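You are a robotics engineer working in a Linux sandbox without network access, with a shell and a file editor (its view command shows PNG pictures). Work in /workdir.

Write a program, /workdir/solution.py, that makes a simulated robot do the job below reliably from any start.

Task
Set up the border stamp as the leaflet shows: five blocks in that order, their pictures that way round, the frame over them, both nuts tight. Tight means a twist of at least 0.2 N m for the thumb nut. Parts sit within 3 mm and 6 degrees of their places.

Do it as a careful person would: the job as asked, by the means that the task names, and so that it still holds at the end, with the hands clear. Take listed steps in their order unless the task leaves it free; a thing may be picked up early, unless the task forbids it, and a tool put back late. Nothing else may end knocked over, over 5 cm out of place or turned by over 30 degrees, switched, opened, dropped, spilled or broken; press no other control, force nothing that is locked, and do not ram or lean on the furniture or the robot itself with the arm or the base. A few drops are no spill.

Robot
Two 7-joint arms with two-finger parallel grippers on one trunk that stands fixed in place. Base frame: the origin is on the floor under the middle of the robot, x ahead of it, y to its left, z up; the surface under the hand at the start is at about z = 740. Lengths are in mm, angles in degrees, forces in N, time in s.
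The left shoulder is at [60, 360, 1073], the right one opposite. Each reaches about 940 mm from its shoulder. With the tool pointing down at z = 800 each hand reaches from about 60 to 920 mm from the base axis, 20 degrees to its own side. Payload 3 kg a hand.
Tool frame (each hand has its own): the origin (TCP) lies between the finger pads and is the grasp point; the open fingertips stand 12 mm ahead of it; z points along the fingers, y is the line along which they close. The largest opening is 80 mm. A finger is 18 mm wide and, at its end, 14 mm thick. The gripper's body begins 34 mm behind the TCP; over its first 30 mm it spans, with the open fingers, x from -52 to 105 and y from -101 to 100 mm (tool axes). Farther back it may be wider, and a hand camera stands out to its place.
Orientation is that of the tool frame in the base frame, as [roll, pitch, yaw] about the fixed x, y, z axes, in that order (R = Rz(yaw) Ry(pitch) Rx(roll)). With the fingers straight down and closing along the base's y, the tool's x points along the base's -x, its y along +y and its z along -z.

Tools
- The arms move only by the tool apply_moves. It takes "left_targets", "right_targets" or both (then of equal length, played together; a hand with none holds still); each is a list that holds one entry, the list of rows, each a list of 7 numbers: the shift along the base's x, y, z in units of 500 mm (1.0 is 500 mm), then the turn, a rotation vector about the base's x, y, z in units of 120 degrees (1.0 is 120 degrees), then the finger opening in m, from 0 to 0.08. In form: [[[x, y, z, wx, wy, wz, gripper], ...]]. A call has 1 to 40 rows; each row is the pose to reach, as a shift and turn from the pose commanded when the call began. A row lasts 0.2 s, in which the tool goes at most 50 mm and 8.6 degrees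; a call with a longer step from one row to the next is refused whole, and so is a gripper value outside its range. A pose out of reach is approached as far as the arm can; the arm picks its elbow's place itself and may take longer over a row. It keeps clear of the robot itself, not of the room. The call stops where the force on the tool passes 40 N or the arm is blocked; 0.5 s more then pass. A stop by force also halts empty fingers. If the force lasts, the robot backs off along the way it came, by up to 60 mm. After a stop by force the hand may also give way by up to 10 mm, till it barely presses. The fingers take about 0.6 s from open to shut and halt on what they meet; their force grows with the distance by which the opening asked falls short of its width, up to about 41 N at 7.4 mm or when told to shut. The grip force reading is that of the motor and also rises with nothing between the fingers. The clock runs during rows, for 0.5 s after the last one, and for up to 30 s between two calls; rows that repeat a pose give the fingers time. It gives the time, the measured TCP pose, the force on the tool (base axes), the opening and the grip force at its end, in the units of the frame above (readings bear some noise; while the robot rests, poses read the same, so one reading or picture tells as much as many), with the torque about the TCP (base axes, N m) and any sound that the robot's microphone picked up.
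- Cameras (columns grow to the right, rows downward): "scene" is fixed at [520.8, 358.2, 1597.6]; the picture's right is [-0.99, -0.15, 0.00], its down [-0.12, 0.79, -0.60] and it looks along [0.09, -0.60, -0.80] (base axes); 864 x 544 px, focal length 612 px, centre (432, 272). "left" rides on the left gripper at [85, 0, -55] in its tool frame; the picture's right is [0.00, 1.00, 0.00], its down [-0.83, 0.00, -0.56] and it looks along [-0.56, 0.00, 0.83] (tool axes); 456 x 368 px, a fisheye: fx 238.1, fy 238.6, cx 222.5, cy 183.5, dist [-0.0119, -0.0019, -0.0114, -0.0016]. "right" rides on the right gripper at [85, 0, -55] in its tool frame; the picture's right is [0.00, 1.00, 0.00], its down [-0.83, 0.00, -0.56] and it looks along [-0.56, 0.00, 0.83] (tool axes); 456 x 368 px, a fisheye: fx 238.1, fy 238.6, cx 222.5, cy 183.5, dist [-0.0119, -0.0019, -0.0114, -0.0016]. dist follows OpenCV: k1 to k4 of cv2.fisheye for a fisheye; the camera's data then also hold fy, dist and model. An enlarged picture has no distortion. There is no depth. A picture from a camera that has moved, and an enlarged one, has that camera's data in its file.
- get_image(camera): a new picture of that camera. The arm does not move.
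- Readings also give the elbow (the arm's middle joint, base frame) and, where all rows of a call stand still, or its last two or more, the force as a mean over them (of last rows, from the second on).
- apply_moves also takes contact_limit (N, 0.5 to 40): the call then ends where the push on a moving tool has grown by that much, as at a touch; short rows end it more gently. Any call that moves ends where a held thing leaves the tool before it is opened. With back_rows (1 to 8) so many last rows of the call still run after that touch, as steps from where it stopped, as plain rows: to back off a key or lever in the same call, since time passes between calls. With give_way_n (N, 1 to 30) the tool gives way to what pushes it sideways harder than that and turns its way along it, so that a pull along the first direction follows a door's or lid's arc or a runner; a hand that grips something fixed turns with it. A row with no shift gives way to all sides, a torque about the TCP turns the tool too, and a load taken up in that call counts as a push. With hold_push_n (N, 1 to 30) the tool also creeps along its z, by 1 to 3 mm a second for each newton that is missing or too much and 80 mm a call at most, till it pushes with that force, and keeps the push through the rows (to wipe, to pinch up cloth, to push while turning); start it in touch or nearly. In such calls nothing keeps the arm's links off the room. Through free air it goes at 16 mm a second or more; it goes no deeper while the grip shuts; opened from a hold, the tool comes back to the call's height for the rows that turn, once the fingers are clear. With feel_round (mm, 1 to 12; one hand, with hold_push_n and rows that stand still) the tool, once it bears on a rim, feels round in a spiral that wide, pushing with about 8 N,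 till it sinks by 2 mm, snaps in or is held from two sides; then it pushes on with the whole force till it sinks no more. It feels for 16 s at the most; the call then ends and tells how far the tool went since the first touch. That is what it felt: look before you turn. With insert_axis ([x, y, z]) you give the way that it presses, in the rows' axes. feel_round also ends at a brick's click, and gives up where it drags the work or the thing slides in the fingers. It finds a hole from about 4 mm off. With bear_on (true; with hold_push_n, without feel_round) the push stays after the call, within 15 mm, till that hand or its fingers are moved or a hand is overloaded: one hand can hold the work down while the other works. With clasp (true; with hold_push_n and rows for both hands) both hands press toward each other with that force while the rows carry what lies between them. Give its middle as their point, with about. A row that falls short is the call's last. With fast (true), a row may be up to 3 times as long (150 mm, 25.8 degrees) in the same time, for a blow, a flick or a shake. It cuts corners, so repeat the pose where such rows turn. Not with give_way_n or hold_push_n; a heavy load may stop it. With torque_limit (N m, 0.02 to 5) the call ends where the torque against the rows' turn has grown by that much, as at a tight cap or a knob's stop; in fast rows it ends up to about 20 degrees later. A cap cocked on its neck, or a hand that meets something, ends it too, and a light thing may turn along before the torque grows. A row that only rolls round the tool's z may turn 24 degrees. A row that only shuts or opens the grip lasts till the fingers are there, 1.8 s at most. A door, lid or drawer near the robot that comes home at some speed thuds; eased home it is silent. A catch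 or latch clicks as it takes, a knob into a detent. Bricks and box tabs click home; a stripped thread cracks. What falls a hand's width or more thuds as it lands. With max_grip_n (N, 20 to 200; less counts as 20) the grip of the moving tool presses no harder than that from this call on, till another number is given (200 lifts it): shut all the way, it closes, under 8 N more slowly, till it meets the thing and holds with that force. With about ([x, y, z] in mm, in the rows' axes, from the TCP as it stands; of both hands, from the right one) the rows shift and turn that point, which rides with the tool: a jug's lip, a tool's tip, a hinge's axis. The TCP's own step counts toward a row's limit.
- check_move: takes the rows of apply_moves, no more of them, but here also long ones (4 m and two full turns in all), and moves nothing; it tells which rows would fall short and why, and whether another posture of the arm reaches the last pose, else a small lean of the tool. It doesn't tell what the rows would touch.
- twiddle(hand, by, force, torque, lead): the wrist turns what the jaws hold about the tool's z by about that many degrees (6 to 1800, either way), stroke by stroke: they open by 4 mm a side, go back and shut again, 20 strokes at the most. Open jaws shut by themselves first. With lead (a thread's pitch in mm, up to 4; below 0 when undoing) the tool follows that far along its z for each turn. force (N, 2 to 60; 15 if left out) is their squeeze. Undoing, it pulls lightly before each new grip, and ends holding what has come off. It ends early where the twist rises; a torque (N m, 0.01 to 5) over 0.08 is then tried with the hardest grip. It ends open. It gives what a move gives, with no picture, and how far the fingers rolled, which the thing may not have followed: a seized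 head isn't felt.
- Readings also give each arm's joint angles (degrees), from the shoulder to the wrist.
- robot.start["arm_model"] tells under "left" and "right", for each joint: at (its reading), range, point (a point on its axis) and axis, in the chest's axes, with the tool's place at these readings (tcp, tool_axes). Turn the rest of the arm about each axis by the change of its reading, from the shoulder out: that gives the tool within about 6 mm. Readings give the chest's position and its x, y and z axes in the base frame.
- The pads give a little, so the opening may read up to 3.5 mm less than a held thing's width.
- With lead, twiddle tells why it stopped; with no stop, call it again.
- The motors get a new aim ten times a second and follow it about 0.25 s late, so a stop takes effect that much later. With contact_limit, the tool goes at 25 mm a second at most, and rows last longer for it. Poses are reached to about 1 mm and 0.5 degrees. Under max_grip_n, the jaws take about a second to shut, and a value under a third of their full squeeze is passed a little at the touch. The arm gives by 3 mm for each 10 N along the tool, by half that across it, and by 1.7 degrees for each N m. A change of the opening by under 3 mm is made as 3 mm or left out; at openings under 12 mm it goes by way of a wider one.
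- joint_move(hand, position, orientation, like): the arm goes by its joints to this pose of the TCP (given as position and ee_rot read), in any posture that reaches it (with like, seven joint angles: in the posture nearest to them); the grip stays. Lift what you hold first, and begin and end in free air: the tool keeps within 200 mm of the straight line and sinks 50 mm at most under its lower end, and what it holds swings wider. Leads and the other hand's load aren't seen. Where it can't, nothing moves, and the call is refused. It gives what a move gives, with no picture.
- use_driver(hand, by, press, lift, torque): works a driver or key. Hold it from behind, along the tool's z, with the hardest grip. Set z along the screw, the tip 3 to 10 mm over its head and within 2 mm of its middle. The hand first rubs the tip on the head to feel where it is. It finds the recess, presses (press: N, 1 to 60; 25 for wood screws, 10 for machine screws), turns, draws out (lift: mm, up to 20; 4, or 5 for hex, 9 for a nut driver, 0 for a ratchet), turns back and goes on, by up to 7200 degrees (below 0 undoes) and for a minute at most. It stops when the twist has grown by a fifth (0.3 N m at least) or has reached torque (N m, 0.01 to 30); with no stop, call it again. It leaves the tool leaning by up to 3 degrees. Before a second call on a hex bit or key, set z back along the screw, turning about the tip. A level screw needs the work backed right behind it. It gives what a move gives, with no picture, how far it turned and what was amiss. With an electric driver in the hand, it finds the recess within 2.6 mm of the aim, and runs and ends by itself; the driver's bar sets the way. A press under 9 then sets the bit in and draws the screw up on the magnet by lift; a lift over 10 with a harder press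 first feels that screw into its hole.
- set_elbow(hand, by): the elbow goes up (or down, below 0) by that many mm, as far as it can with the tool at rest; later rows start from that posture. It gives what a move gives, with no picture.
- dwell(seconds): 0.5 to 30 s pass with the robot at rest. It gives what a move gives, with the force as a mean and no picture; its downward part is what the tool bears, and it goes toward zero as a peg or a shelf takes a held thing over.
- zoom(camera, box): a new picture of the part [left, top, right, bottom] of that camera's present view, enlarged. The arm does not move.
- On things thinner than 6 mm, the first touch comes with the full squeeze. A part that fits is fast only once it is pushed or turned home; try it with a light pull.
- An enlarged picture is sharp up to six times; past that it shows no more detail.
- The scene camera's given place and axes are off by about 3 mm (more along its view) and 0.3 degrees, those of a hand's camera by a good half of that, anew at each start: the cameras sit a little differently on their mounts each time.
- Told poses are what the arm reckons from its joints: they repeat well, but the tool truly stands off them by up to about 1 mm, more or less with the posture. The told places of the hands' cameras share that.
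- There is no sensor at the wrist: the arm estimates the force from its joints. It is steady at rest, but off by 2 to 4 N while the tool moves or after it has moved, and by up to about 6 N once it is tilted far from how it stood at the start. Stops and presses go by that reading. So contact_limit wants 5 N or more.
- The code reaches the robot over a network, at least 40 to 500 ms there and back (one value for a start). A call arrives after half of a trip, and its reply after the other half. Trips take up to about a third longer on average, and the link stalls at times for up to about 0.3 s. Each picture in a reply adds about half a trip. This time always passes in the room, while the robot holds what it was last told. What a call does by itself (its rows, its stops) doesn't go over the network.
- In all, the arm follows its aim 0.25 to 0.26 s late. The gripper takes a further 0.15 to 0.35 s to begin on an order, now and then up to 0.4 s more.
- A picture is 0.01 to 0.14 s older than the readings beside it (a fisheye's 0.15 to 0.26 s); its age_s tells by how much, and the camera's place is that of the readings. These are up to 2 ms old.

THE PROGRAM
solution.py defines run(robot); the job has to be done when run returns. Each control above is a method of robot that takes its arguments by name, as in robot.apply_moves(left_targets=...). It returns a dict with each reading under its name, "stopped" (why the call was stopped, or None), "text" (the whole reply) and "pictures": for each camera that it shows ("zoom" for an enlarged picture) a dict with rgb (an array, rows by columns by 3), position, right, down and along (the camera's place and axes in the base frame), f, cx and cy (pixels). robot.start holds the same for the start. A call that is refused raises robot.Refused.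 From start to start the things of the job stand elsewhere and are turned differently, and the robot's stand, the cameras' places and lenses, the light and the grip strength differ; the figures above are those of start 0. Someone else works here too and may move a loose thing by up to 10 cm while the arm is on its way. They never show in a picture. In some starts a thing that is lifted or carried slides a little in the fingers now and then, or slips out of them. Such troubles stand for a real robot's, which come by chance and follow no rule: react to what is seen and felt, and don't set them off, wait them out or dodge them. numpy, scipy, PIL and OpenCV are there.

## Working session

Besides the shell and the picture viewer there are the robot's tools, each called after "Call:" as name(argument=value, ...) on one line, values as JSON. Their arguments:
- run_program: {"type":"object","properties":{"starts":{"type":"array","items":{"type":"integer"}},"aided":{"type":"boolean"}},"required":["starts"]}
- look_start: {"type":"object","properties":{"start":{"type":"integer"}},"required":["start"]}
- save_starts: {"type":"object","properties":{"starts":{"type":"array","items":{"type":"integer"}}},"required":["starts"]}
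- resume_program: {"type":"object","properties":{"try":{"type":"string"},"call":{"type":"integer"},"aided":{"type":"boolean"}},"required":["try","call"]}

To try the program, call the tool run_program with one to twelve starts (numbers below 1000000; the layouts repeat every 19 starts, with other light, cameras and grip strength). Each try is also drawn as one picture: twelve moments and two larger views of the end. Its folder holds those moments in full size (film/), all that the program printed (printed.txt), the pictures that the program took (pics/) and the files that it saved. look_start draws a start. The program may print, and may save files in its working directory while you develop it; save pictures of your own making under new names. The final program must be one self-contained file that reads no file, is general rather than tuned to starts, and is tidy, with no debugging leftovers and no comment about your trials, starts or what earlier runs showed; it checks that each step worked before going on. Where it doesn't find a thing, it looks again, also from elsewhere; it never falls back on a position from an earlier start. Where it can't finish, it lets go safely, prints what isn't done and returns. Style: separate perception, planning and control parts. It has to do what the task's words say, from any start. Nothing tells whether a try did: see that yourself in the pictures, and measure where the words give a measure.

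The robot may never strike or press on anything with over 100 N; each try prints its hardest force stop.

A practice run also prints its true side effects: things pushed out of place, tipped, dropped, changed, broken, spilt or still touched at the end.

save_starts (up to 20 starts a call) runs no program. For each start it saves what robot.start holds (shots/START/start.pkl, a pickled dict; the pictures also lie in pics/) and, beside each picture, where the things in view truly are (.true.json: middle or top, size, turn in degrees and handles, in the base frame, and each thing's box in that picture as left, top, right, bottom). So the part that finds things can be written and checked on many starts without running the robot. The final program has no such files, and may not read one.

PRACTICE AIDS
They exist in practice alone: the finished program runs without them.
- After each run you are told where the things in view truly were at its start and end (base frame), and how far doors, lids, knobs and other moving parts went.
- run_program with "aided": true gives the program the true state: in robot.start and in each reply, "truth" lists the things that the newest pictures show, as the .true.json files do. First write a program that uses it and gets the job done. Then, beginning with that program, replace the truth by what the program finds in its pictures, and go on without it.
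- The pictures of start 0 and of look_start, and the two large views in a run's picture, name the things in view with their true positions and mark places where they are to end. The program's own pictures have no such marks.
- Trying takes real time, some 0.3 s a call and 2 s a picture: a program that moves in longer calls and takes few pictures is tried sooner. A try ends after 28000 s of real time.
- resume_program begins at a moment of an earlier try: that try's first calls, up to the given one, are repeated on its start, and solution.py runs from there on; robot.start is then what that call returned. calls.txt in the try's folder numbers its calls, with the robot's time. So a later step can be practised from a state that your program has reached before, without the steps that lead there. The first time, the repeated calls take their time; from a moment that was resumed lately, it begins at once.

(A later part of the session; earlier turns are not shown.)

View /workdir/pics/m0.png

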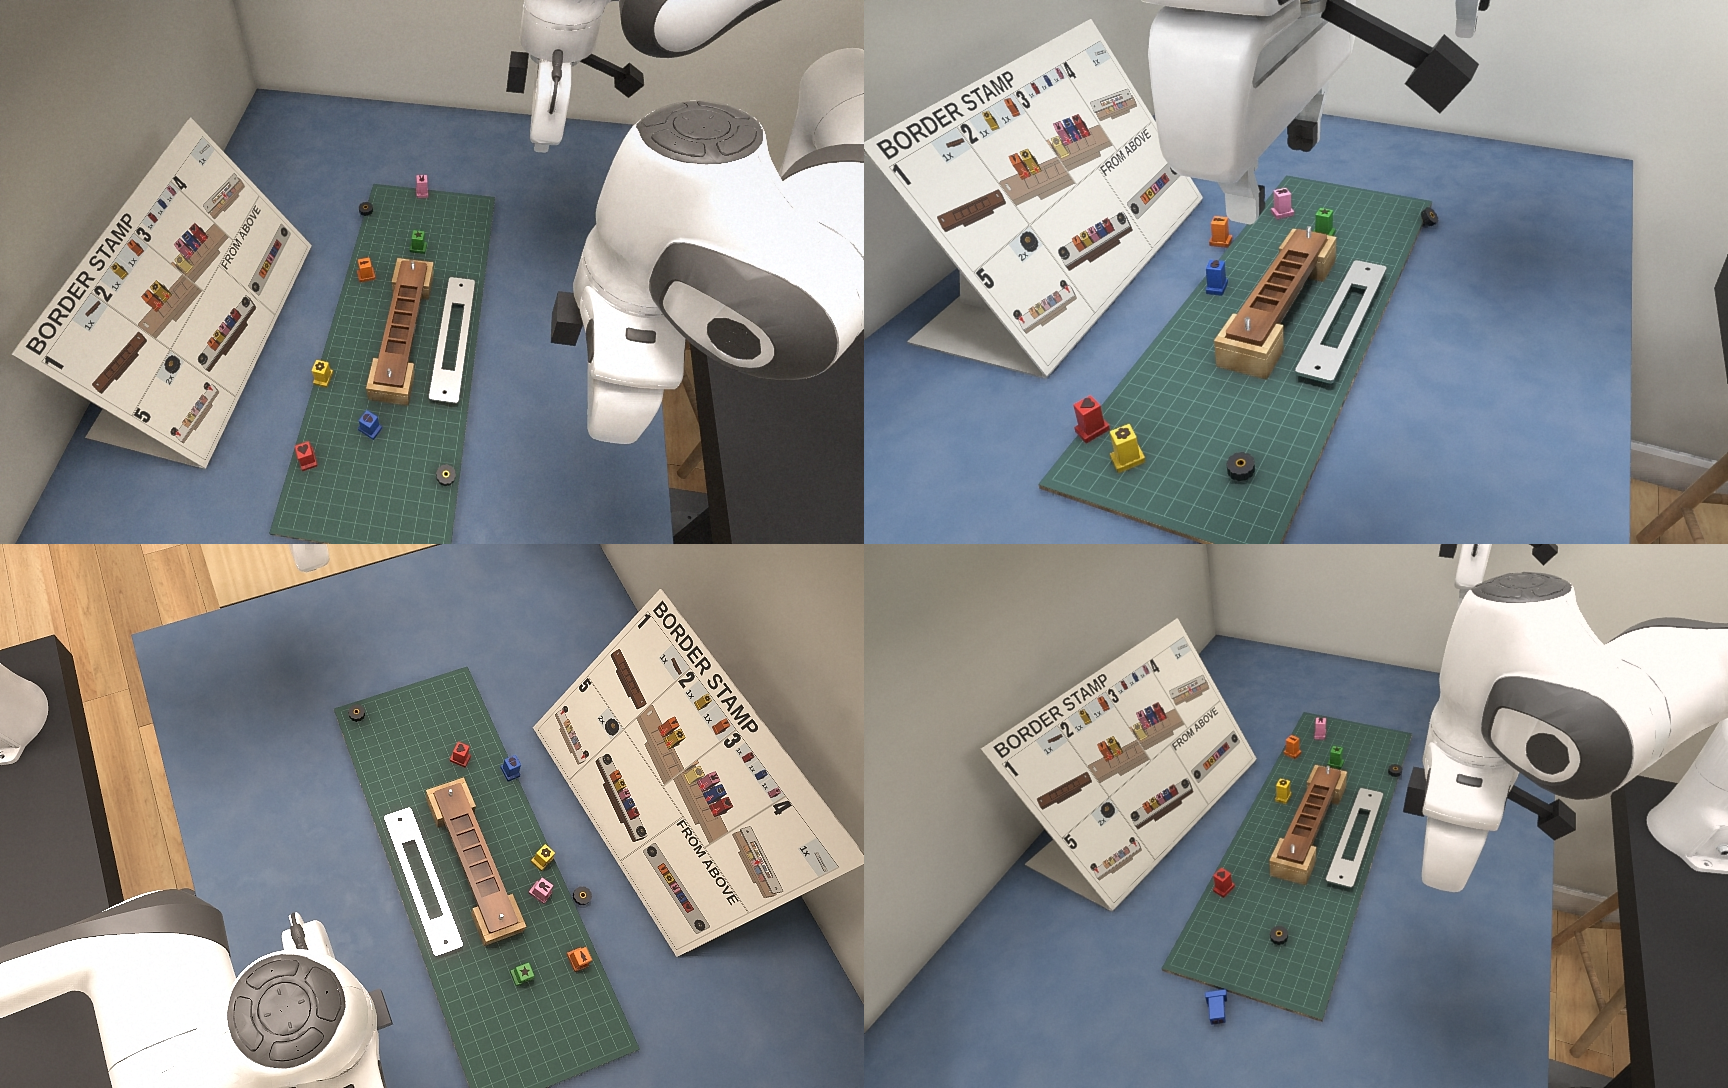

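View /workdir/pics/m4.png

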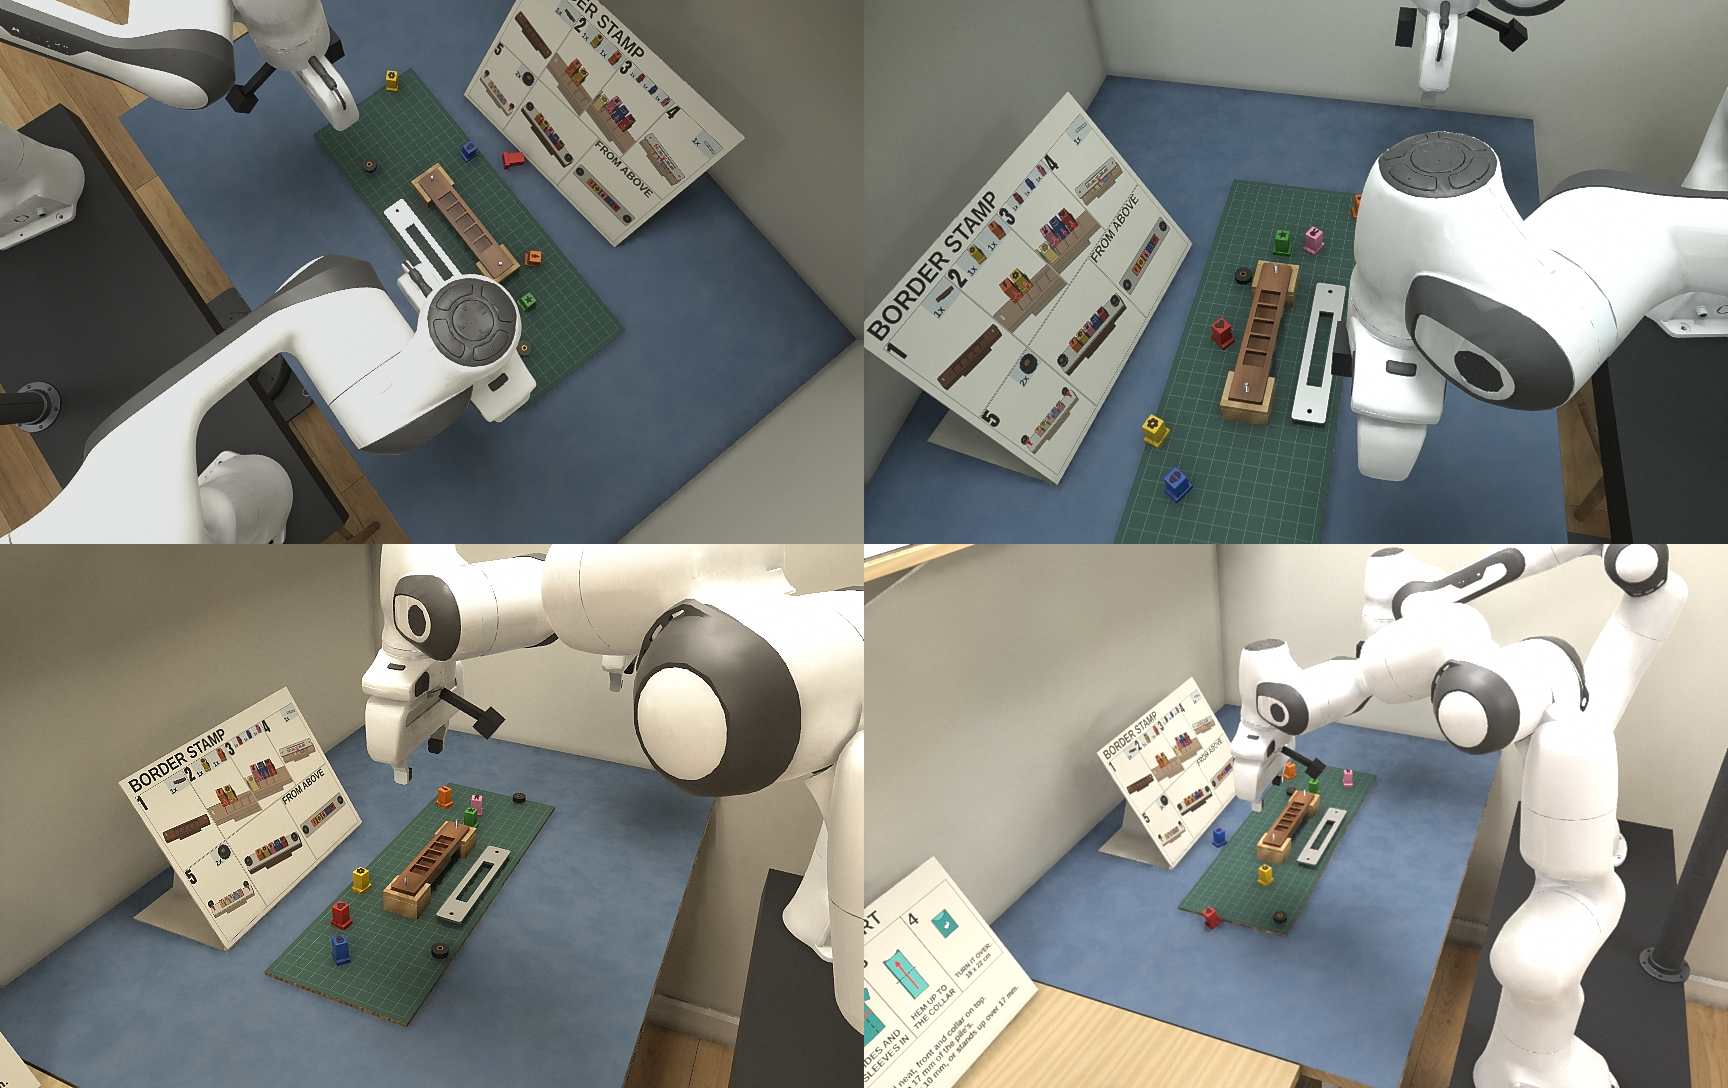

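View /workdir/pics/m8.png

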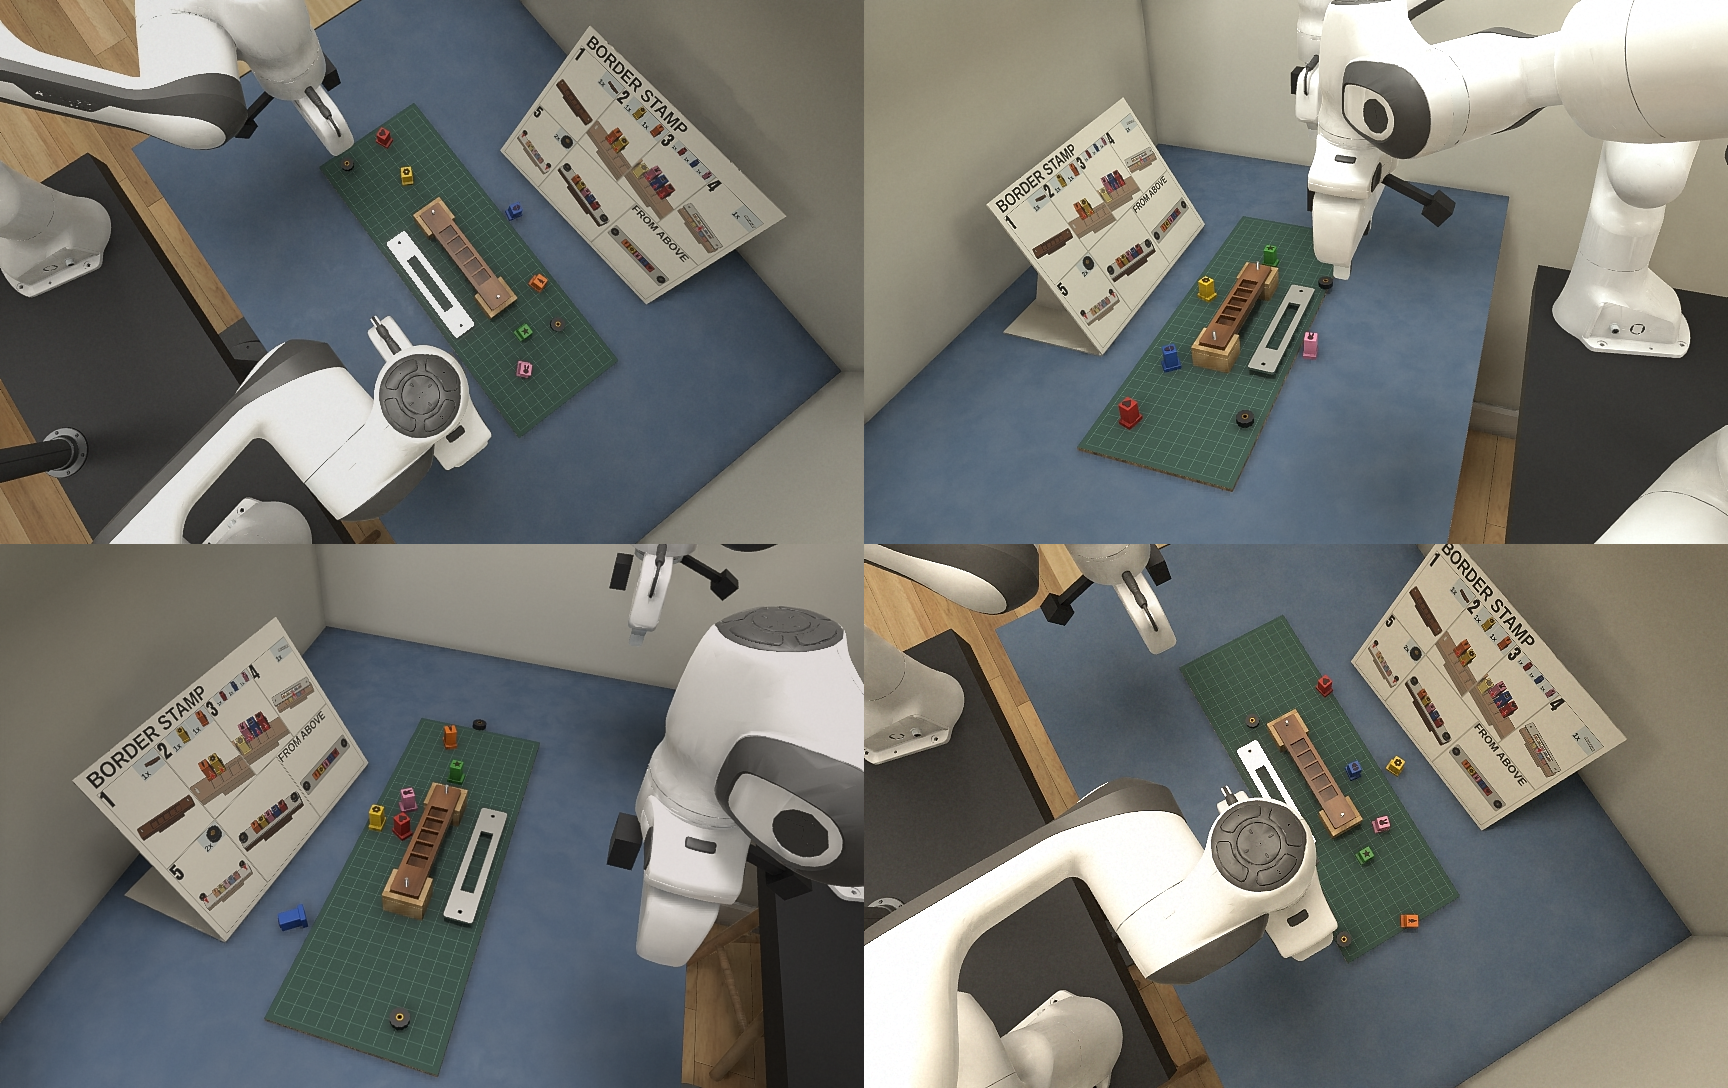

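View /workdir/pics/m12.png

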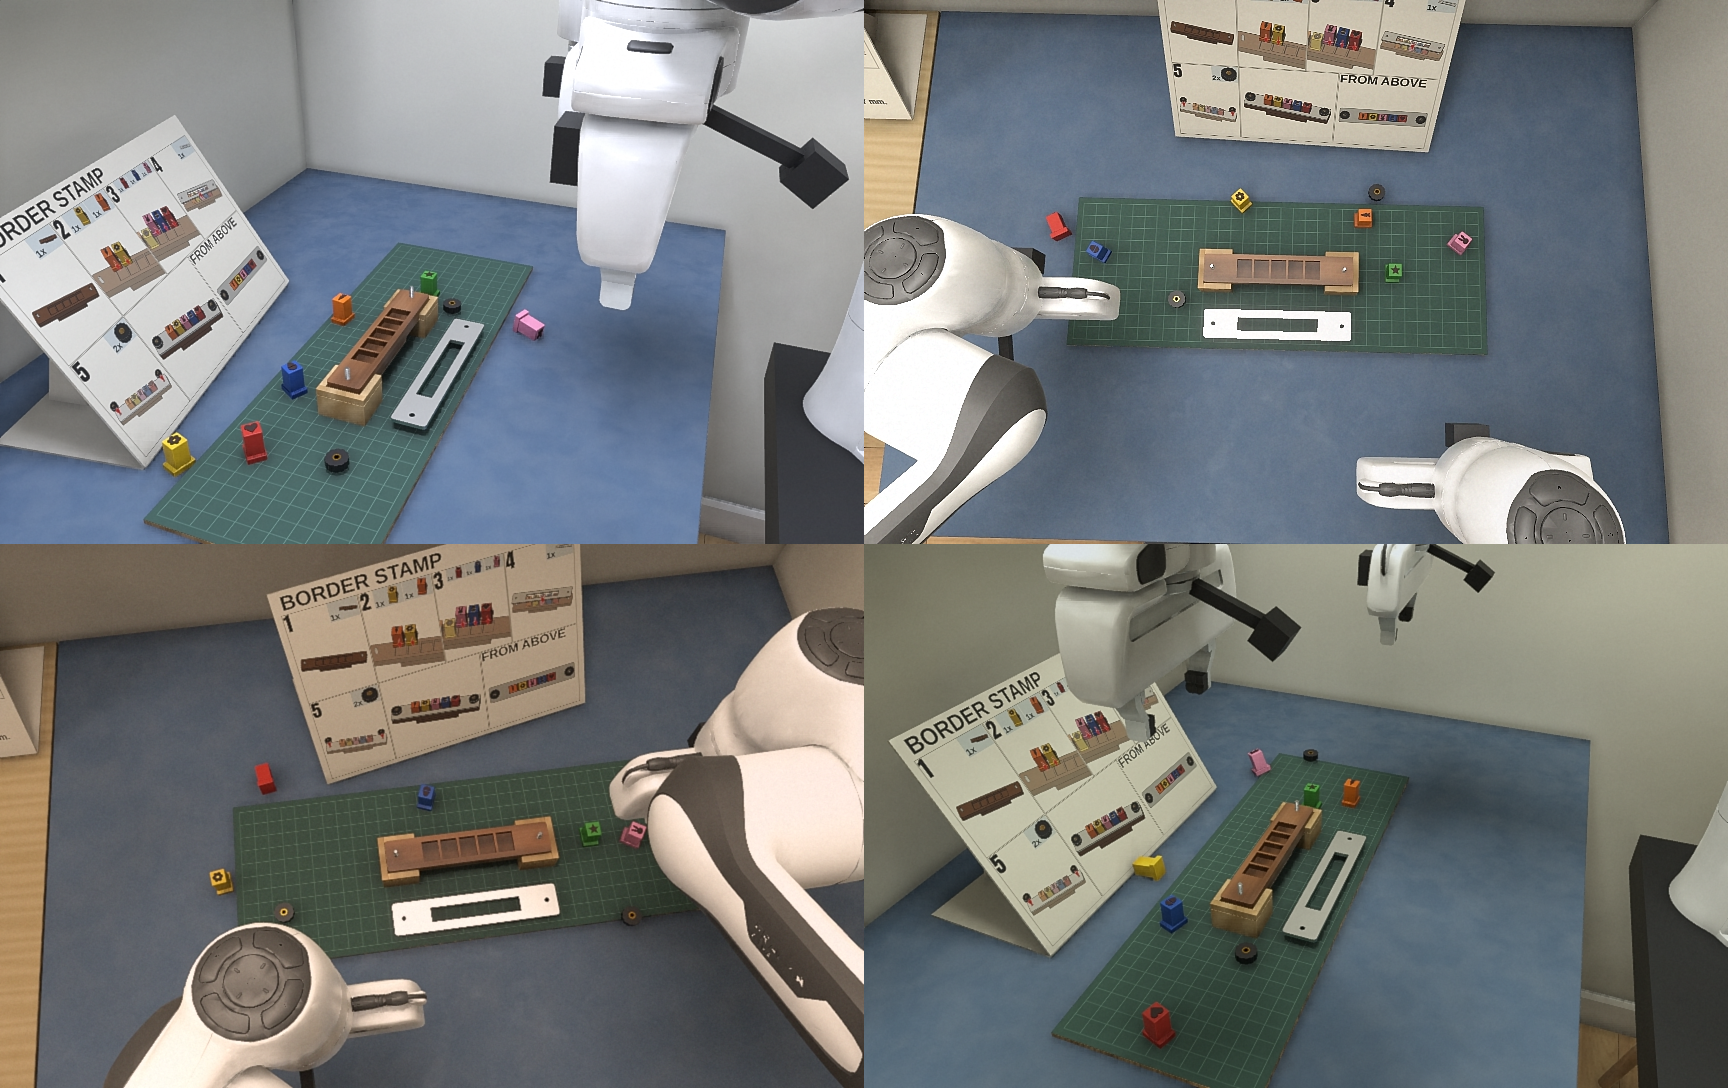

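View /workdir/pics/m16.png

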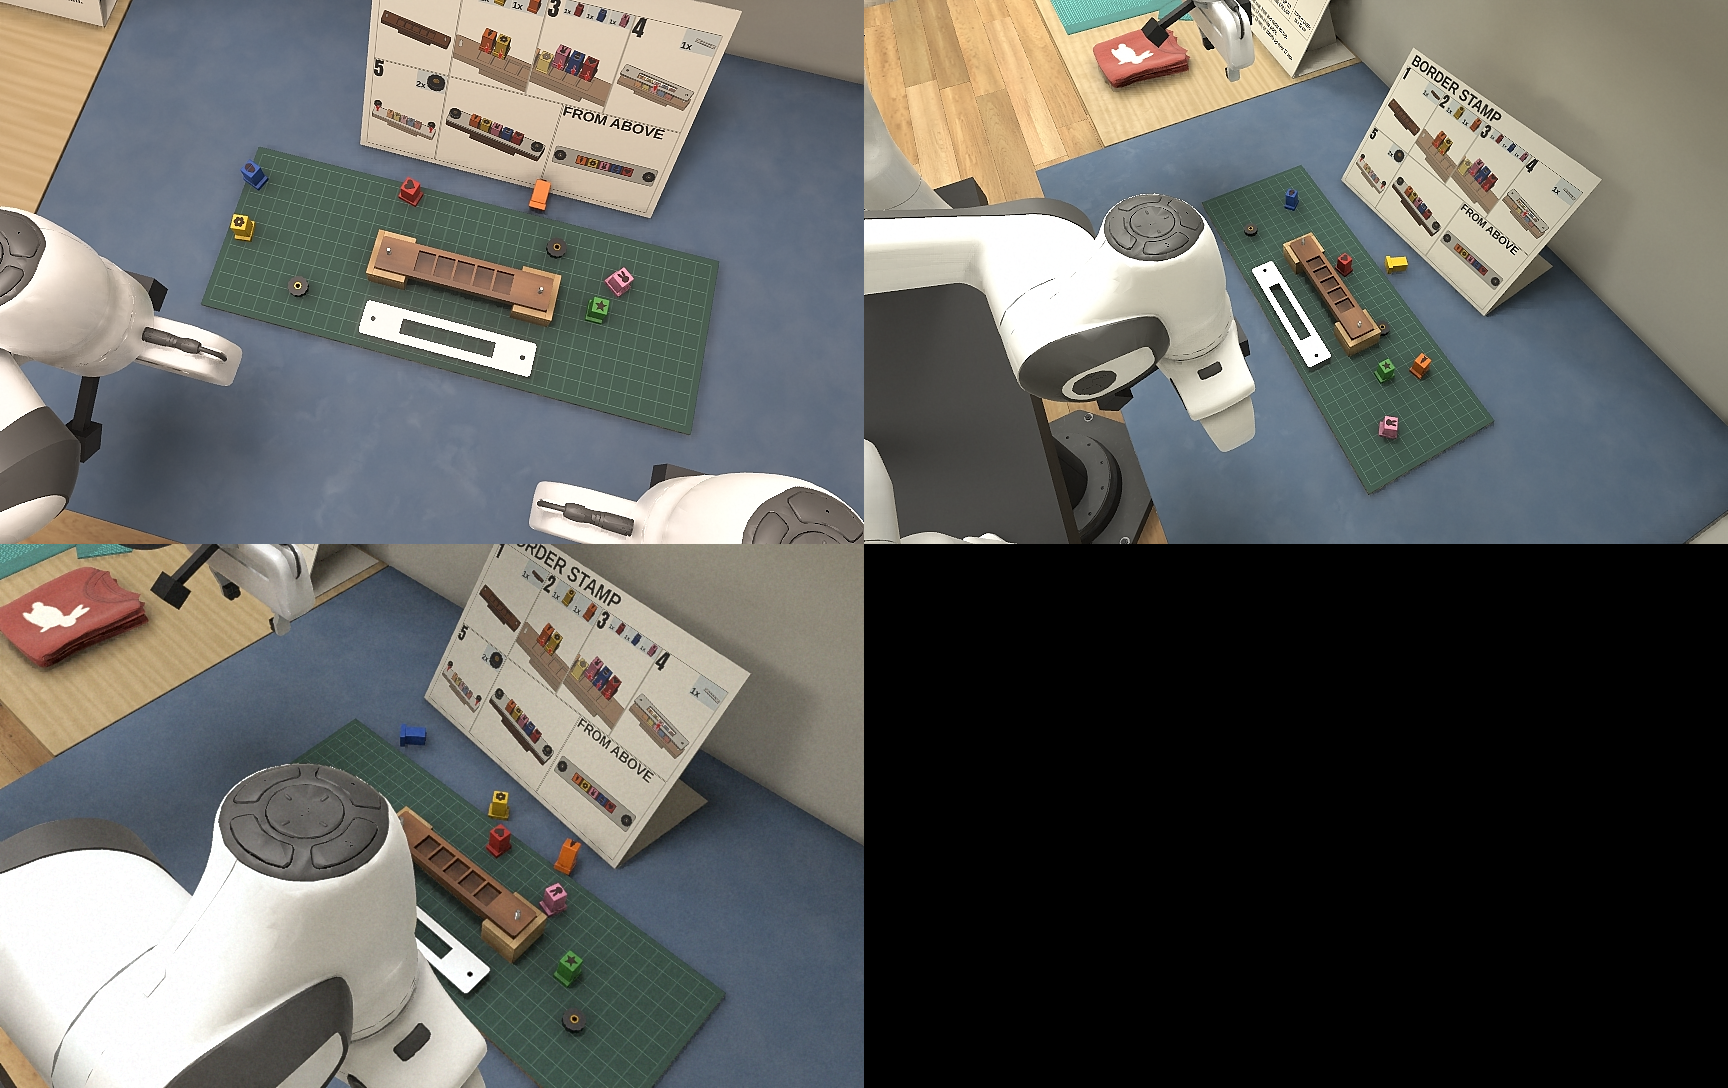

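```bash
cd /workdir; cat > lib0.py <<'E'
import numpy as np, time
from scipy.spatial.transform import Rotation as Rot
DOWN=np.array([[-1.,0,0],[0,1,0],[0,0,-1]])
def Rz(a): return Rot.from_euler('z',a,degrees=True).as_matrix()
def Ry(a): return Rot.from_euler('y',a,degrees=True).as_matrix()
def Rx(a): return Rot.from_euler('x',a,degrees=True).as_matrix()
class Arm:
    def __init__(s,robot,h):
        s.r=robot;s.h=h;s.sync(robot.start);s.g=0.08
    def sync(s,rep):
        s.p=np.array(rep[s.h+'_position'],float);s.R=Rot.from_euler('xyz',rep[s.h+'_ee_rot'],degrees=True).as_matrix()
    def go(s,p=None,R=None,g=None,step=45,hold=0,**kw):
        p=s.p if p is None else np.array(p,float);R=s.R if R is None else R
        if g is not None:s.g=g/1000
        d=p-s.p;w=Rot.from_matrix(R@s.R.T).as_rotvec(degrees=True)
        n=int(max(1,np.ceil(np.linalg.norm(d)/step),np.ceil(np.linalg.norm(w)/8)))
        rows=[[*(d*k/n/500),*(w*k/n/120),s.g] for k in range(1,n+1)]
        rows+= [rows[-1]]*hold
        rows=[[float(x) for x in r] for r in rows]
        t=time.time()
        rep=s.r.apply_moves(**{s.h+'_targets':[rows]},**kw)
        s.p=p;s.R=R
        print('go',s.h,np.round(p,1),'->',rep[s.h+'_position'],rep[s.h+'_ee_rot'],'F',rep[s.h+'_wrist_force'],'w',rep[s.h+'_width'],rep[s.h+'_finger_force'],'stop',rep['stopped'],'t',rep['time_s'],list(rep.get('pictures',{})),round(time.time()-t,1))
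        if rep['stopped']: s.sync(rep)
        return rep
def proj(c,P):
    d=np.array(P,float)-c['position'];x,y,z=d@c['right'],d@c['down'],d@c['along']
    if c.get('model')=='fisheye':
        r=np.hypot(x,y);th=np.arctan2(r,z);k=c['dist'];td=th*(1+k[0]*th**2+k[1]*th**4+k[2]*th**6+k[3]*th**8)
        return np.array([c['cx']+c['f']*td*x/r,c['cy']+c['fy']*td*y/r])
    return np.array([c['cx']+c['f']*x/z,c['cy']+c['f']*y/z])
def zoomat(robot,cam,c,P,half):
    u=proj(c,P);t=time.time()
    r=robot.zoom(camera=cam,box=[int(u[0]-half),int(u[1]-half),int(u[0]+half),int(u[1]+half)])
    z=r['pictures']['zoom'];print('zoom',cam,u,{k:(v if k!='rgb' else v.shape) for k,v in z.items()},r.get('time_s'),round(time.time()-t,1))
    return z
E
cat lib0.py > solution.py; cat >> solution.py <<'E'
def run(robot):
    print(robot.start.keys()); print(robot.start['truth'])
    R=Arm(robot,'right');L=Arm(robot,'left')
    L.go([450,300,1100],DOWN)
    rep=R.go([780,-200,1000],Ry(-15)@DOWN)
    print(rep['text']); print(rep.keys())
    c=robot.get_image(camera='right')['pictures']['right']
    zoomat(robot,'right',c,[900,-180,800],100)
    zoomat(robot,'right',c,[880,-280,790],50)
    rep=R.go([720,-149,900],Ry(-34)@DOWN)
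    c=robot.get_image(camera='right')['pictures']['right']
    zoomat(robot,'right',c,[698,-149,779],160)
    rep=R.go([720,-300,860],DOWN)
    c=robot.get_image(camera='right')['pictures']['right']
    zoomat(robot,'right',c,[703,-329,779],40)
    zoomat(robot,'right',c,[789,-282,779],40)
    zoomat(robot,'right',c,[698,-245,790],60)
    zoomat(robot,'right',c,[837,-304,747],30)
    c=robot.get_image(camera='scene')['pictures']['scene']
    zoomat(robot,'scene',c,[768,210,751],30)
E
```

```text
(no output)
```

Call:
run_program(starts=[13], aided=true)

```text
start 13: the program crashed; ended at 7 s after 8 calls; force stops 0; side effects: none; picture: runs/003_start13/film.png
truly, at the start (base frame, mm): orange carrot block middle [789.0, -282.0, 767.0], turned -179.0 degrees; yellow flower block middle [814.0, -85.0, 767.0], turned 134.0 degrees; pink rabbit block middle [753.0, -435.0, 767.0], turned -38.0 degrees; blue egg block middle [725.0, 137.0, 767.0], turned -26.0 degrees; red heart block middle [768.0, 210.0, 751.0], turned 27.0 degrees; clamp frame middle [616.0, -149.0, 759.0], turned -90.0 degrees; thumb nut middle [653.0, 10.0, 754.0], turned -2.0 degrees; thumb nut middle [837.0, -304.0, 747.0], turned 71.0 degrees; stamp holder middle [698.0, -149.0, 779.0], turned -90.0 degrees; stamp kit board middle [698.0, -149.0, 763.0], turned -90.0 degrees; green star block middle [703.0, -329.0, 767.0], turned -90.0 degrees
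truly, at the end (base frame, mm): orange carrot block middle [789.0, -282.0, 767.0], turned -179.0 degrees; yellow flower block middle [814.0, -85.0, 767.0], turned 134.0 degrees; pink rabbit block middle [753.0, -435.0, 767.0], turned -38.0 degrees; blue egg block middle [725.0, 137.0, 767.0], turned -26.0 degrees; red heart block middle [768.0, 210.0, 751.0], turned 27.0 degrees; clamp frame middle [616.0, -149.0, 759.0], turned -90.0 degrees; thumb nut middle [653.0, 10.0, 754.0], turned -2.0 degrees; thumb nut middle [837.0, -304.0, 747.0], turned 71.0 degrees; stamp holder middle [698.0, -149.0, 779.0], turned -90.0 degrees; stamp kit board middle [698.0, -149.0, 763.0], turned -90.0 degrees; green star block middle [703.0, -329.0, 767.0], turned -90.0 degrees; stamp leaflet middle [1014.0, -184.0, 873.0], turned -92.0 degrees
force: 0.2
left_joint angles: [11.8, -28.2, -2.6, 142.6, -1.4, 65.6, 10.1]
left_elbow: [-14.1, 379.1, 1389.9]
right_position: [780.2, -200.1, 1000.3]
right_ee_rot: [-179.9, 14.8, 179.9]
right_wrist_force: [-0.1, -1.5, 0.6]
right_moment: [0.04, 0.05, -0.11]
right_width: 80.0
right_finger_force: 0.1
right_joint angles: [8.1, 30.1, 5.9, 90.9, -8.9, 45.0, 18.5]
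right_elbow: [285.9, -319.0, 1304.9]
right joints allow a turn about the tool's z of: [130.0, -250.0]
chest position: [-0.3, 0.0, 1072.9]
chest axes: [[1.0, 0.0, 0.0002], [0.0, 1.0, 0.0], [-0.0002, 0.0, 1.0]]
dict_keys(['stopped', 'text', 'time_s', 'left_position', 'left_ee_rot', 'left_wrist_force', 'left_moment', 'left_width', 'left_finger_force', 'left_joint angles', 'left_elbow', 'right_position', 'right_ee_rot', 'right_wrist_force', 'right_moment', 'right_width', 'right_finger_force', 'right_joint angles', 'right_elbow', "right joints allow a turn about the tool's z of", 'chest position', 'chest axes', 'truth', 'pictures'])
zoom right [237.30217149 157.77257134] {'position': array([ 684.3, -199.4, 1031.1]), 'right': array([ 2.0e-04,  1.0e+00, -1.4e-03]), 'down': array([0.6539, 0.0009, 0.7566]), 'along': array([ 0.7566, -0.0011, -0.6539]), 'f': 450.1, 'cx': 189.6, 'cy': 296.2, 'age_s': 0.181, 'rgb': (456, 456, 3)} None 1.0
zoom right [162.05531985 142.14877751] {'position': array([ 684.4, -199.6, 1031.4]), 'right': array([ 2.0e-04,  1.0e+00, -1.1e-03]), 'down': array([6.526e-01, 7.000e-04, 7.577e-01]), 'along': array([ 0.7577, -0.0009, -0.6526]), 'f': 932.1, 'cx': 496.9, 'cy': 415.2, 'age_s': 0.174, 'rgb': (456, 456, 3)} None 1.7
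go right [ 720. -149.  900.] -> [719.5, -149.9, 900.8] [-180.0, 34.2, 179.9] F [0.8, -1.3, 1.6] w 80.0 0.1 stop None t 6.5 [] 0.7
Traceback (most recent call last):
  File "solution.py", line 48, in run
    zoomat(robot,'right',c,[698,-149,779],160)
    ~~~~~~^^^^^^^^^^^^^^^^^^^^^^^^^^^^^^^^^^^^
  File "solution.py", line 34, in zoomat
    r=robot.zoom(camera=cam,box=[int(u[0]-half),int(u[1]-half),int(u[0]+half),int(u[1]+half)])
Refused: -120 is not a number from 0 to 368
```

```bash
cd /workdir; ls runs/003_start13 runs/003_start13/pics; cat runs/003_start13/calls.txt; head -c 3000 runs/003_start13/printed.txt
```

```text
runs/003_start13:
calls.txt
film
film.png
pics
printed.txt
solution.py

runs/003_start13/pics:
000_left.json
000_left.png
000_right.json
000_right.png
000_scene.json
000_scene.png
003_right.json
003_right.png
004_zoom.json
004_zoom.png
006_zoom.json
006_zoom.png
008_right.json
008_right.png
1 2.5 s apply_moves
2 4.9 s apply_moves
3 5.0 s get_image
4 5.1 s zoom
5 5.3 s zoom
6 6.5 s apply_moves
7 6.7 s get_image
dict_keys(['stopped', 'text', 'time_s', 'left_position', 'left_ee_rot', 'left_wrist_force', 'left_moment', 'left_width', 'left_finger_force', 'left_joint angles', 'left_elbow', 'right_position', 'right_ee_rot', 'right_wrist_force', 'right_moment', 'right_width', 'right_finger_force', 'right_joint angles', 'right_elbow', 'chest position', 'chest axes', 'truth', 'pictures', 'arm_model'])
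[{'name': 'orange carrot block', 'centre': [789.0, -282.0, 767.0], 'size': [22.0, 28.0, 39.0], 'yaw': -179.0, 'tilt': 0, 'foot_top_z': [747.0, 786.0]}, {'name': 'yellow flower block', 'centre': [814.0, -85.0, 767.0], 'size': [22.0, 28.0, 39.0], 'yaw': 134.0, 'tilt': 0, 'foot_top_z': [747.0, 786.0]}, {'name': 'pink rabbit block', 'centre': [753.0, -435.0, 767.0], 'size': [22.0, 28.0, 39.0], 'yaw': -38.0, 'tilt': 0, 'foot_top_z': [747.0, 786.0]}, {'name': 'blue egg block', 'centre': [725.0, 137.0, 767.0], 'size': [22.0, 28.0, 39.0], 'yaw': -26.0, 'tilt': 0, 'foot_top_z': [747.0, 786.0]}, {'name': 'red heart block', 'centre': [768.0, 210.0, 751.0], 'size': [22.0, 28.0, 39.0], 'yaw': 27.0, 'tilt': 92, 'foot_top_z': [739.0, 762.0]}, {'name': 'clamp frame', 'centre': [616.0, -149.0, 759.0], 'size': [228.0, 44.0, 5.0], 'yaw': -90.0, 'tilt': 0, 'foot_top_z': [757.0, 762.0]}, {'name': 'thumb nut', 'centre': [653.0, 10.0, 754.0], 'size': [27.0, 27.0, 14.0], 'yaw': -2.0, 'tilt': 0, 'foot_top_z': [747.0, 761.0]}, {'name': 'thumb nut', 'centre': [837.0, -304.0, 747.0], 'size': [27.0, 27.0, 14.0], 'yaw': 71.0, 'tilt': 0, 'foot_top_z': [740.0, 754.0]}, {'name': 'stamp holder', 'centre': [698.0, -149.0, 779.0], 'size': [228.0, 44.0, 60.0], 'yaw': -90.0, 'tilt': 0, 'foot_top_z': [749.0, 809.0]}, {'name': 'stamp kit board', 'centre': [698.0, -149.0, 763.0], 'size': [660.0, 240.0, 46.0], 'yaw': -90.0, 'tilt': 0, 'foot_top_z': [740.0, 786.0]}, {'name': 'green star block', 'centre': [703.0, -329.0, 767.0], 'size': [22.0, 28.0, 39.0], 'yaw': -90.0, 'tilt': 0, 'foot_top_z': [747.0, 786.0]}]
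go left [ 450.  300. 1100.] -> [450.1, 298.9, 1100.5] [-180.0, 0.0, 180.0] F [0.8, 1.3, -0.9] w 80.0 0.1 stop None t 2.5 [] 2.0
go right [ 780. -200. 1000.] -> [780.2, -200.1, 1000.3] [-179.9, 14.8, 179.9] F [-0.1, -1.5, 0.6] w 80.0 0.1 stop None t 4.9 [] 2.0
time_s: 4.9
left_position: [450.1, 298.9, 1100.3]
left_ee_rot: [-180.0, 0.0, 180.0]
left_wrist_force: [1.0, 0.3, 0.8]
left_moment: [0.03, 0.04, -0.02]
left_width: 80.0
left_finger_force: 0.2
left_joint angles: [11.8, -28.2, -2.6, 142.6, -1.4, 65.6, 10.1]
left_elbow: [-14.1, 379.1, 1389.9]
right_position: [780.2, -200.1, 1000.3]
right_ee_rot: [-179.9, 14.8, 179.9]
right_wrist_force: [-0.1, -1.5, 0.6]
right_moment: [0.04, 0.05, -0.11]
right_width: 80.0
right_finger_force: 0.1
right_joint angles: [8.1, 30.1, 5.9, 90.9, -8.9, 45.0, 18.5]
right_elbow: [285.9, -319.0, 1304.9]
right joints allow a turn about the tool's z of: [130.0, -250.0]
chest position: [-0.3, 0.0, 1072.9]
chest axes: [[1.0, 0.0, 0.0002], [0.0, 1.0, 0.0], [-0.0002, 0.0, 1.0]]
dict_ke
```

```bash
cd /workdir; cat > mont.py <<'E'
import sys,cv2,numpy as np
# usage: mont.py out cols scale files...
out,cols,sc=sys.argv[1],int(sys.argv[2]),float(sys.argv[3])
ims=[cv2.imread(f) for f in sys.argv[4:]]
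ims=[cv2.resize(i,None,fx=sc,fy=sc,interpolation=cv2.INTER_AREA if sc<1 else cv2.INTER_CUBIC) for i in ims]
h=max(i.shape[0] for i in ims);w=max(i.shape[1] for i in ims)
rows=(len(ims)+cols-1)//cols
M=np.zeros((rows*h,cols*w,3),np.uint8)
for k,i in enumerate(ims):
    M[k//cols*h:k//cols*h+i.shape[0],k%cols*w:k%cols*w+i.shape[1]]=i
    cv2.putText(M,sys.argv[4+k].split('/')[-1][:-4],(k%cols*w+3,k//cols*h+12),0,0.4,(0,255,255),1)
cv2.imwrite(out,M)
E
cat lib0.py > solution.py; cat >> solution.py <<'E'
def run(robot):
    R=Arm(robot,'right');L=Arm(robot,'left')
    L.go([450,300,1100],DOWN)
    rep=R.go([800,-260,900],Ry(0)@DOWN)
    c=robot.get_image(camera='right')['pictures']['right']
    zoomat(robot,'right',c,[890,-280,785],90)
    zoomat(robot,'right',c,[890,-280,785],45)
    rep=R.go([720,-149,900],Ry(34)@DOWN)
    c=robot.get_image(camera='right')['pictures']['right']
    zoomat(robot,'right',c,[670,-149,779],160)
    rep=R.go([740,-300,850],DOWN)
    c=robot.get_image(camera='right')['pictures']['right']
    zoomat(robot,'right',c,[703,-329,779],50)
    zoomat(robot,'right',c,[789,-282,779],40)
    zoomat(robot,'right',c,[698,-245,790],60)
    zoomat(robot,'right',c,[837,-304,747],30)
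    rep=R.go([620,-149,830],DOWN)
    c=robot.get_image(camera='right')['pictures']['right']
    zoomat(robot,'right',c,[660,-149,770],150)
    zoomat(robot,'right',c,[680,-249,770],50)
    c=robot.get_image(camera='scene')['pictures']['scene']
    zoomat(robot,'scene',c,[768,210,751],30)
E
```

```text
(no output)
```

Call:
run_program(starts=[13], aided=true)

```text
start 13: the program crashed; ended at 7 s after 8 calls; force stops 0; side effects: none; picture: runs/004_start13/film.png
truly, at the start (base frame, mm): orange carrot block middle [789.0, -282.0, 767.0], turned -179.0 degrees; yellow flower block middle [814.0, -85.0, 767.0], turned 134.0 degrees; pink rabbit block middle [753.0, -435.0, 767.0], turned -38.0 degrees; blue egg block middle [725.0, 137.0, 767.0], turned -26.0 degrees; red heart block middle [768.0, 210.0, 751.0], turned 27.0 degrees; clamp frame middle [616.0, -149.0, 759.0], turned -90.0 degrees; thumb nut middle [653.0, 10.0, 754.0], turned -2.0 degrees; thumb nut middle [837.0, -304.0, 747.0], turned 71.0 degrees; stamp holder middle [698.0, -149.0, 779.0], turned -90.0 degrees; stamp kit board middle [698.0, -149.0, 763.0], turned -90.0 degrees; green star block middle [703.0, -329.0, 767.0], turned -90.0 degrees
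truly, at the end (base frame, mm): orange carrot block middle [789.0, -282.0, 767.0], turned -179.0 degrees; yellow flower block middle [814.0, -85.0, 767.0], turned 134.0 degrees; pink rabbit block middle [753.0, -435.0, 767.0], turned -38.0 degrees; blue egg block middle [725.0, 137.0, 767.0], turned -26.0 degrees; red heart block middle [768.0, 210.0, 751.0], turned 27.0 degrees; clamp frame middle [616.0, -149.0, 759.0], turned -90.0 degrees; thumb nut middle [653.0, 10.0, 754.0], turned -2.0 degrees; thumb nut middle [837.0, -304.0, 747.0], turned 71.0 degrees; stamp holder middle [698.0, -149.0, 779.0], turned -90.0 degrees; stamp kit board middle [698.0, -149.0, 763.0], turned -90.0 degrees; green star block middle [703.0, -329.0, 767.0], turned -90.0 degrees; stamp leaflet middle [1014.0, -184.0, 873.0], turned -92.0 degrees
go left [ 450.  300. 1100.] -> [450.1, 298.9, 1100.5] [-180.0, 0.0, 180.0] F [0.8, 1.3, -0.9] w 80.0 0.1 stop None t 2.5 [] 2.1
go right [ 800. -260.  900.] -> [799.3, -259.7, 900.0] [180.0, -0.2, -179.9] F [0.1, 1.7, -0.5] w 80.0 0.1 stop None t 5.1 [] 2.1
zoom right [201.7468123  231.54817065] {'position': array([ 715. , -259.5,  954.7]), 'right': array([-0.0028,  1.    , -0.0011]), 'down': array([0.8272, 0.003 , 0.5618]), 'along': array([ 5.618e-01,  7.000e-04, -8.273e-01]), 'f': 492.5, 'cx': 289.1, 'cy': 98.0, 'age_s': 0.177, 'rgb': (456, 456, 3)} None 1.0
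zoom right [201.7468123  231.54817065] {'position': array([ 715.1, -259.6,  955.2]), 'right': array([-0.0028,  1.    , -0.001 ]), 'down': array([0.8265, 0.0029, 0.5629]), 'along': array([ 5.629e-01,  8.000e-04, -8.266e-01]), 'f': 1109.4, 'cx': 338.4, 'cy': -12.0, 'age_s': 0.154, 'rgb': (456, 456, 3)} None 0.6
go right [ 720. -149.  900.] -> [729.7, -164.2, 899.6] [179.8, -29.1, 179.9] F [1.9, 1.0, -0.9] w 80.0 0.1 stop None t 7.1 [] 1.6
Traceback (most recent call last):
  File "solution.py", line 46, in run
    zoomat(robot,'right',c,[670,-149,779],160)
    ~~~~~~^^^^^^^^^^^^^^^^^^^^^^^^^^^^^^^^^^^^
  File "solution.py", line 34, in zoomat
    r=robot.zoom(camera=cam,box=[int(u[0]-half),int(u[1]-half),int(u[0]+half),int(u[1]+half)])
Refused: -11 is not a number from 0 to 368
```

```bash
cd /workdir; python3 - <<'E'
s=open('lib0.py').read()
s=s.replace("""    r=robot.zoom(camera=cam,box=[int(u[0]-half),int(u[1]-half),int(u[0]+half),int(u[1]+half)])""","""    H,W=c['rgb'].shape[:2];u=np.clip(u,half,[W-half,H-half])
    r=robot.zoom(camera=cam,box=[int(u[0]-half),int(u[1]-half),int(u[0]+half),int(u[1]+half)])""")
open('lib0.py','w').write(s)
t=open('solution.py').read()
t=s+t[t.index('def run('):].replace("[720,-149,900],Ry(34)","[650,-149,880],Ry(25)")
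open('solution.py','w').write(t)
E
```

```text
(no output)
```

Call:
run_program(starts=[13], aided=true)

```text
start 13: the program ran to its end; ended at 12 s after 20 calls; force stops 0; side effects: none; picture: runs/005_start13/film.png
truly, at the start (base frame, mm): orange carrot block middle [789.0, -282.0, 767.0], turned -179.0 degrees; yellow flower block middle [814.0, -85.0, 767.0], turned 134.0 degrees; pink rabbit block middle [753.0, -435.0, 767.0], turned -38.0 degrees; blue egg block middle [725.0, 137.0, 767.0], turned -26.0 degrees; red heart block middle [768.0, 210.0, 751.0], turned 27.0 degrees; clamp frame middle [616.0, -149.0, 759.0], turned -90.0 degrees; thumb nut middle [653.0, 10.0, 754.0], turned -2.0 degrees; thumb nut middle [837.0, -304.0, 747.0], turned 71.0 degrees; stamp holder middle [698.0, -149.0, 779.0], turned -90.0 degrees; stamp kit board middle [698.0, -149.0, 763.0], turned -90.0 degrees; green star block middle [703.0, -329.0, 767.0], turned -90.0 degrees
truly, at the end (base frame, mm): orange carrot block middle [789.0, -282.0, 767.0], turned -179.0 degrees; yellow flower block middle [814.0, -85.0, 767.0], turned 134.0 degrees; pink rabbit block middle [753.0, -435.0, 767.0], turned -38.0 degrees; blue egg block middle [725.0, 137.0, 767.0], turned -26.0 degrees; red heart block middle [768.0, 210.0, 751.0], turned 27.0 degrees; clamp frame middle [616.0, -149.0, 759.0], turned -90.0 degrees; thumb nut middle [653.0, 10.0, 754.0], turned -2.0 degrees; thumb nut middle [837.0, -304.0, 747.0], turned 71.0 degrees; stamp holder middle [698.0, -149.0, 779.0], turned -90.0 degrees; stamp kit board middle [698.0, -149.0, 763.0], turned -90.0 degrees; green star block middle [703.0, -329.0, 767.0], turned -90.0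 degrees; stamp leaflet middle [1014.0, -184.0, 873.0], turned -92.0 degrees
-0.0056, -0.9871]), 'f': 194.2, 'cx': 229.2, 'cy': 174.6, 'age_s': 0.161, 'rgb': (456, 456, 3)} None 0.9
go right [ 740. -300.  850.] -> [739.6, -300.1, 850.9] [179.8, -0.3, 179.9] F [-0.3, 1.5, -1.0] w 80.0 0.0 stop None t 8.7 [] 1.2
zoom right [171.76110859 128.90214059] {'position': array([ 655.2, -300.2,  906. ]), 'right': array([3.7e-03, 1.0e+00, 3.0e-04]), 'down': array([ 0.8291, -0.0032,  0.559 ]), 'along': array([ 0.559 , -0.0019, -0.8291]), 'f': 933.2, 'cx': 460.7, 'cy': 477.2, 'age_s': 0.179, 'rgb': (456, 456, 3)} None 0.7
zoom right [245.92535495 235.24388306] {'position': array([ 655.1, -299.7,  906. ]), 'right': array([3.5e-03, 1.0e+00, 1.0e-04]), 'down': array([ 0.8289, -0.0029,  0.5594]), 'along': array([ 0.5594, -0.0019, -0.8289]), 'f': 1244.7, 'cx': 99.2, 'cy': -60.7, 'age_s': 0.166, 'rgb': (456, 456, 3)} None 0.9
zoom right [322.37721121 129.5168394 ] {'position': array([ 655.1, -299.6,  905.9]), 'right': array([ 0.0034,  1.    , -0.    ]), 'down': array([ 0.8287, -0.0028,  0.5595]), 'along': array([ 0.5595, -0.002 , -0.8287]), 'f': 623.8, 'cx': -104.7, 'cy': 420.1, 'age_s': 0.152, 'rgb': (456, 456, 3)} None 0.6
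zoom right [218.7192006 245.2190705] {'position': array([ 655.1, -299.6,  906. ]), 'right': array([ 3.3e-03,  1.0e+00, -2.0e-04]), 'down': array([ 0.8286, -0.0026,  0.5597]), 'along': array([ 0.5597, -0.0021, -0.8286]), 'f': 1659.6, 'cx': 261.6, 'cy': -220.8, 'age_s': 0.179, 'rgb': (456, 456, 3)} None 0.9
go right [ 620. -149.  830.] -> [619.8, -149.5, 829.5] [-179.9, 0.2, -180.0] F [0.4, -0.4, 0.6] w 80.0 0.1 stop None t 10.9 [] 1.2
zoom right [221.47754604 218.        ] {'position': array([ 535.4, -148.6,  885.2]), 'right': array([-3.2e-03,  1.0e+00, -7.0e-04]), 'down': array([0.8264, 0.0031, 0.5632]), 'along': array([ 0.5632,  0.0012, -0.8264]), 'f': 217.4, 'cx': 231.6, 'cy': 156.0, 'age_s': 0.173, 'rgb': (456, 456, 3)} None 0.7
zoom right [102.41732955 248.38318099] {'position': array([ 535.5, -148.6,  885.1]), 'right': array([-2.8e-03,  1.0e+00, -4.0e-04]), 'down': array([0.8267, 0.0026, 0.5627]), 'along': array([ 0.5627,  0.0013, -0.8267]), 'f': 660.1, 'cx': 657.8, 'cy': -13.3, 'age_s': 0.159, 'rgb': (456, 456, 3)} None 0.8
zoom scene [194.17958999 226.91152587] {'position': array([ 523. , -177.5, 1766.1]), 'right': array([ 0.0224, -0.9997,  0.    ]), 'down': array([-0.9844, -0.0221, -0.1747]), 'along': array([ 0.1747,  0.0039, -0.9846]), 'f': 5893.3, 'cx': 2589.9, 'cy': 689.1, 'age_s': 0.032, 'rgb': (544, 864, 3)} None 0.8
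```

```bash
cd /workdir; ls runs/005_start13/pics/*.png; python3 mont.py pics/a.png 4 1 runs/005_start13/pics/0{03,04,05,06,07,08,09,10,11,12,13,14,15,16,17,18,19,20,21,22}_{right,zoom}.png 2>&1 | tail -1; python3 mont.py pics/a.png 4 1 $(ls runs/005_start13/pics/*.png | grep -v '/000' | grep -v scene | head -12)
```

```text
runs/005_start13/pics/000_left.png
runs/005_start13/pics/000_right.png
runs/005_start13/pics/000_scene.png
runs/005_start13/pics/004_right.png
runs/005_start13/pics/005_zoom.png
runs/005_start13/pics/006_zoom.png
runs/005_start13/pics/008_right.png
runs/005_start13/pics/009_zoom.png
runs/005_start13/pics/011_right.png
runs/005_start13/pics/012_zoom.png
runs/005_start13/pics/013_zoom.png
runs/005_start13/pics/014_zoom.png
runs/005_start13/pics/015_zoom.png
runs/005_start13/pics/018_right.png
runs/005_start13/pics/019_zoom.png
runs/005_start13/pics/020_zoom.png
runs/005_start13/pics/021_scene.png
runs/005_start13/pics/022_zoom.png
```

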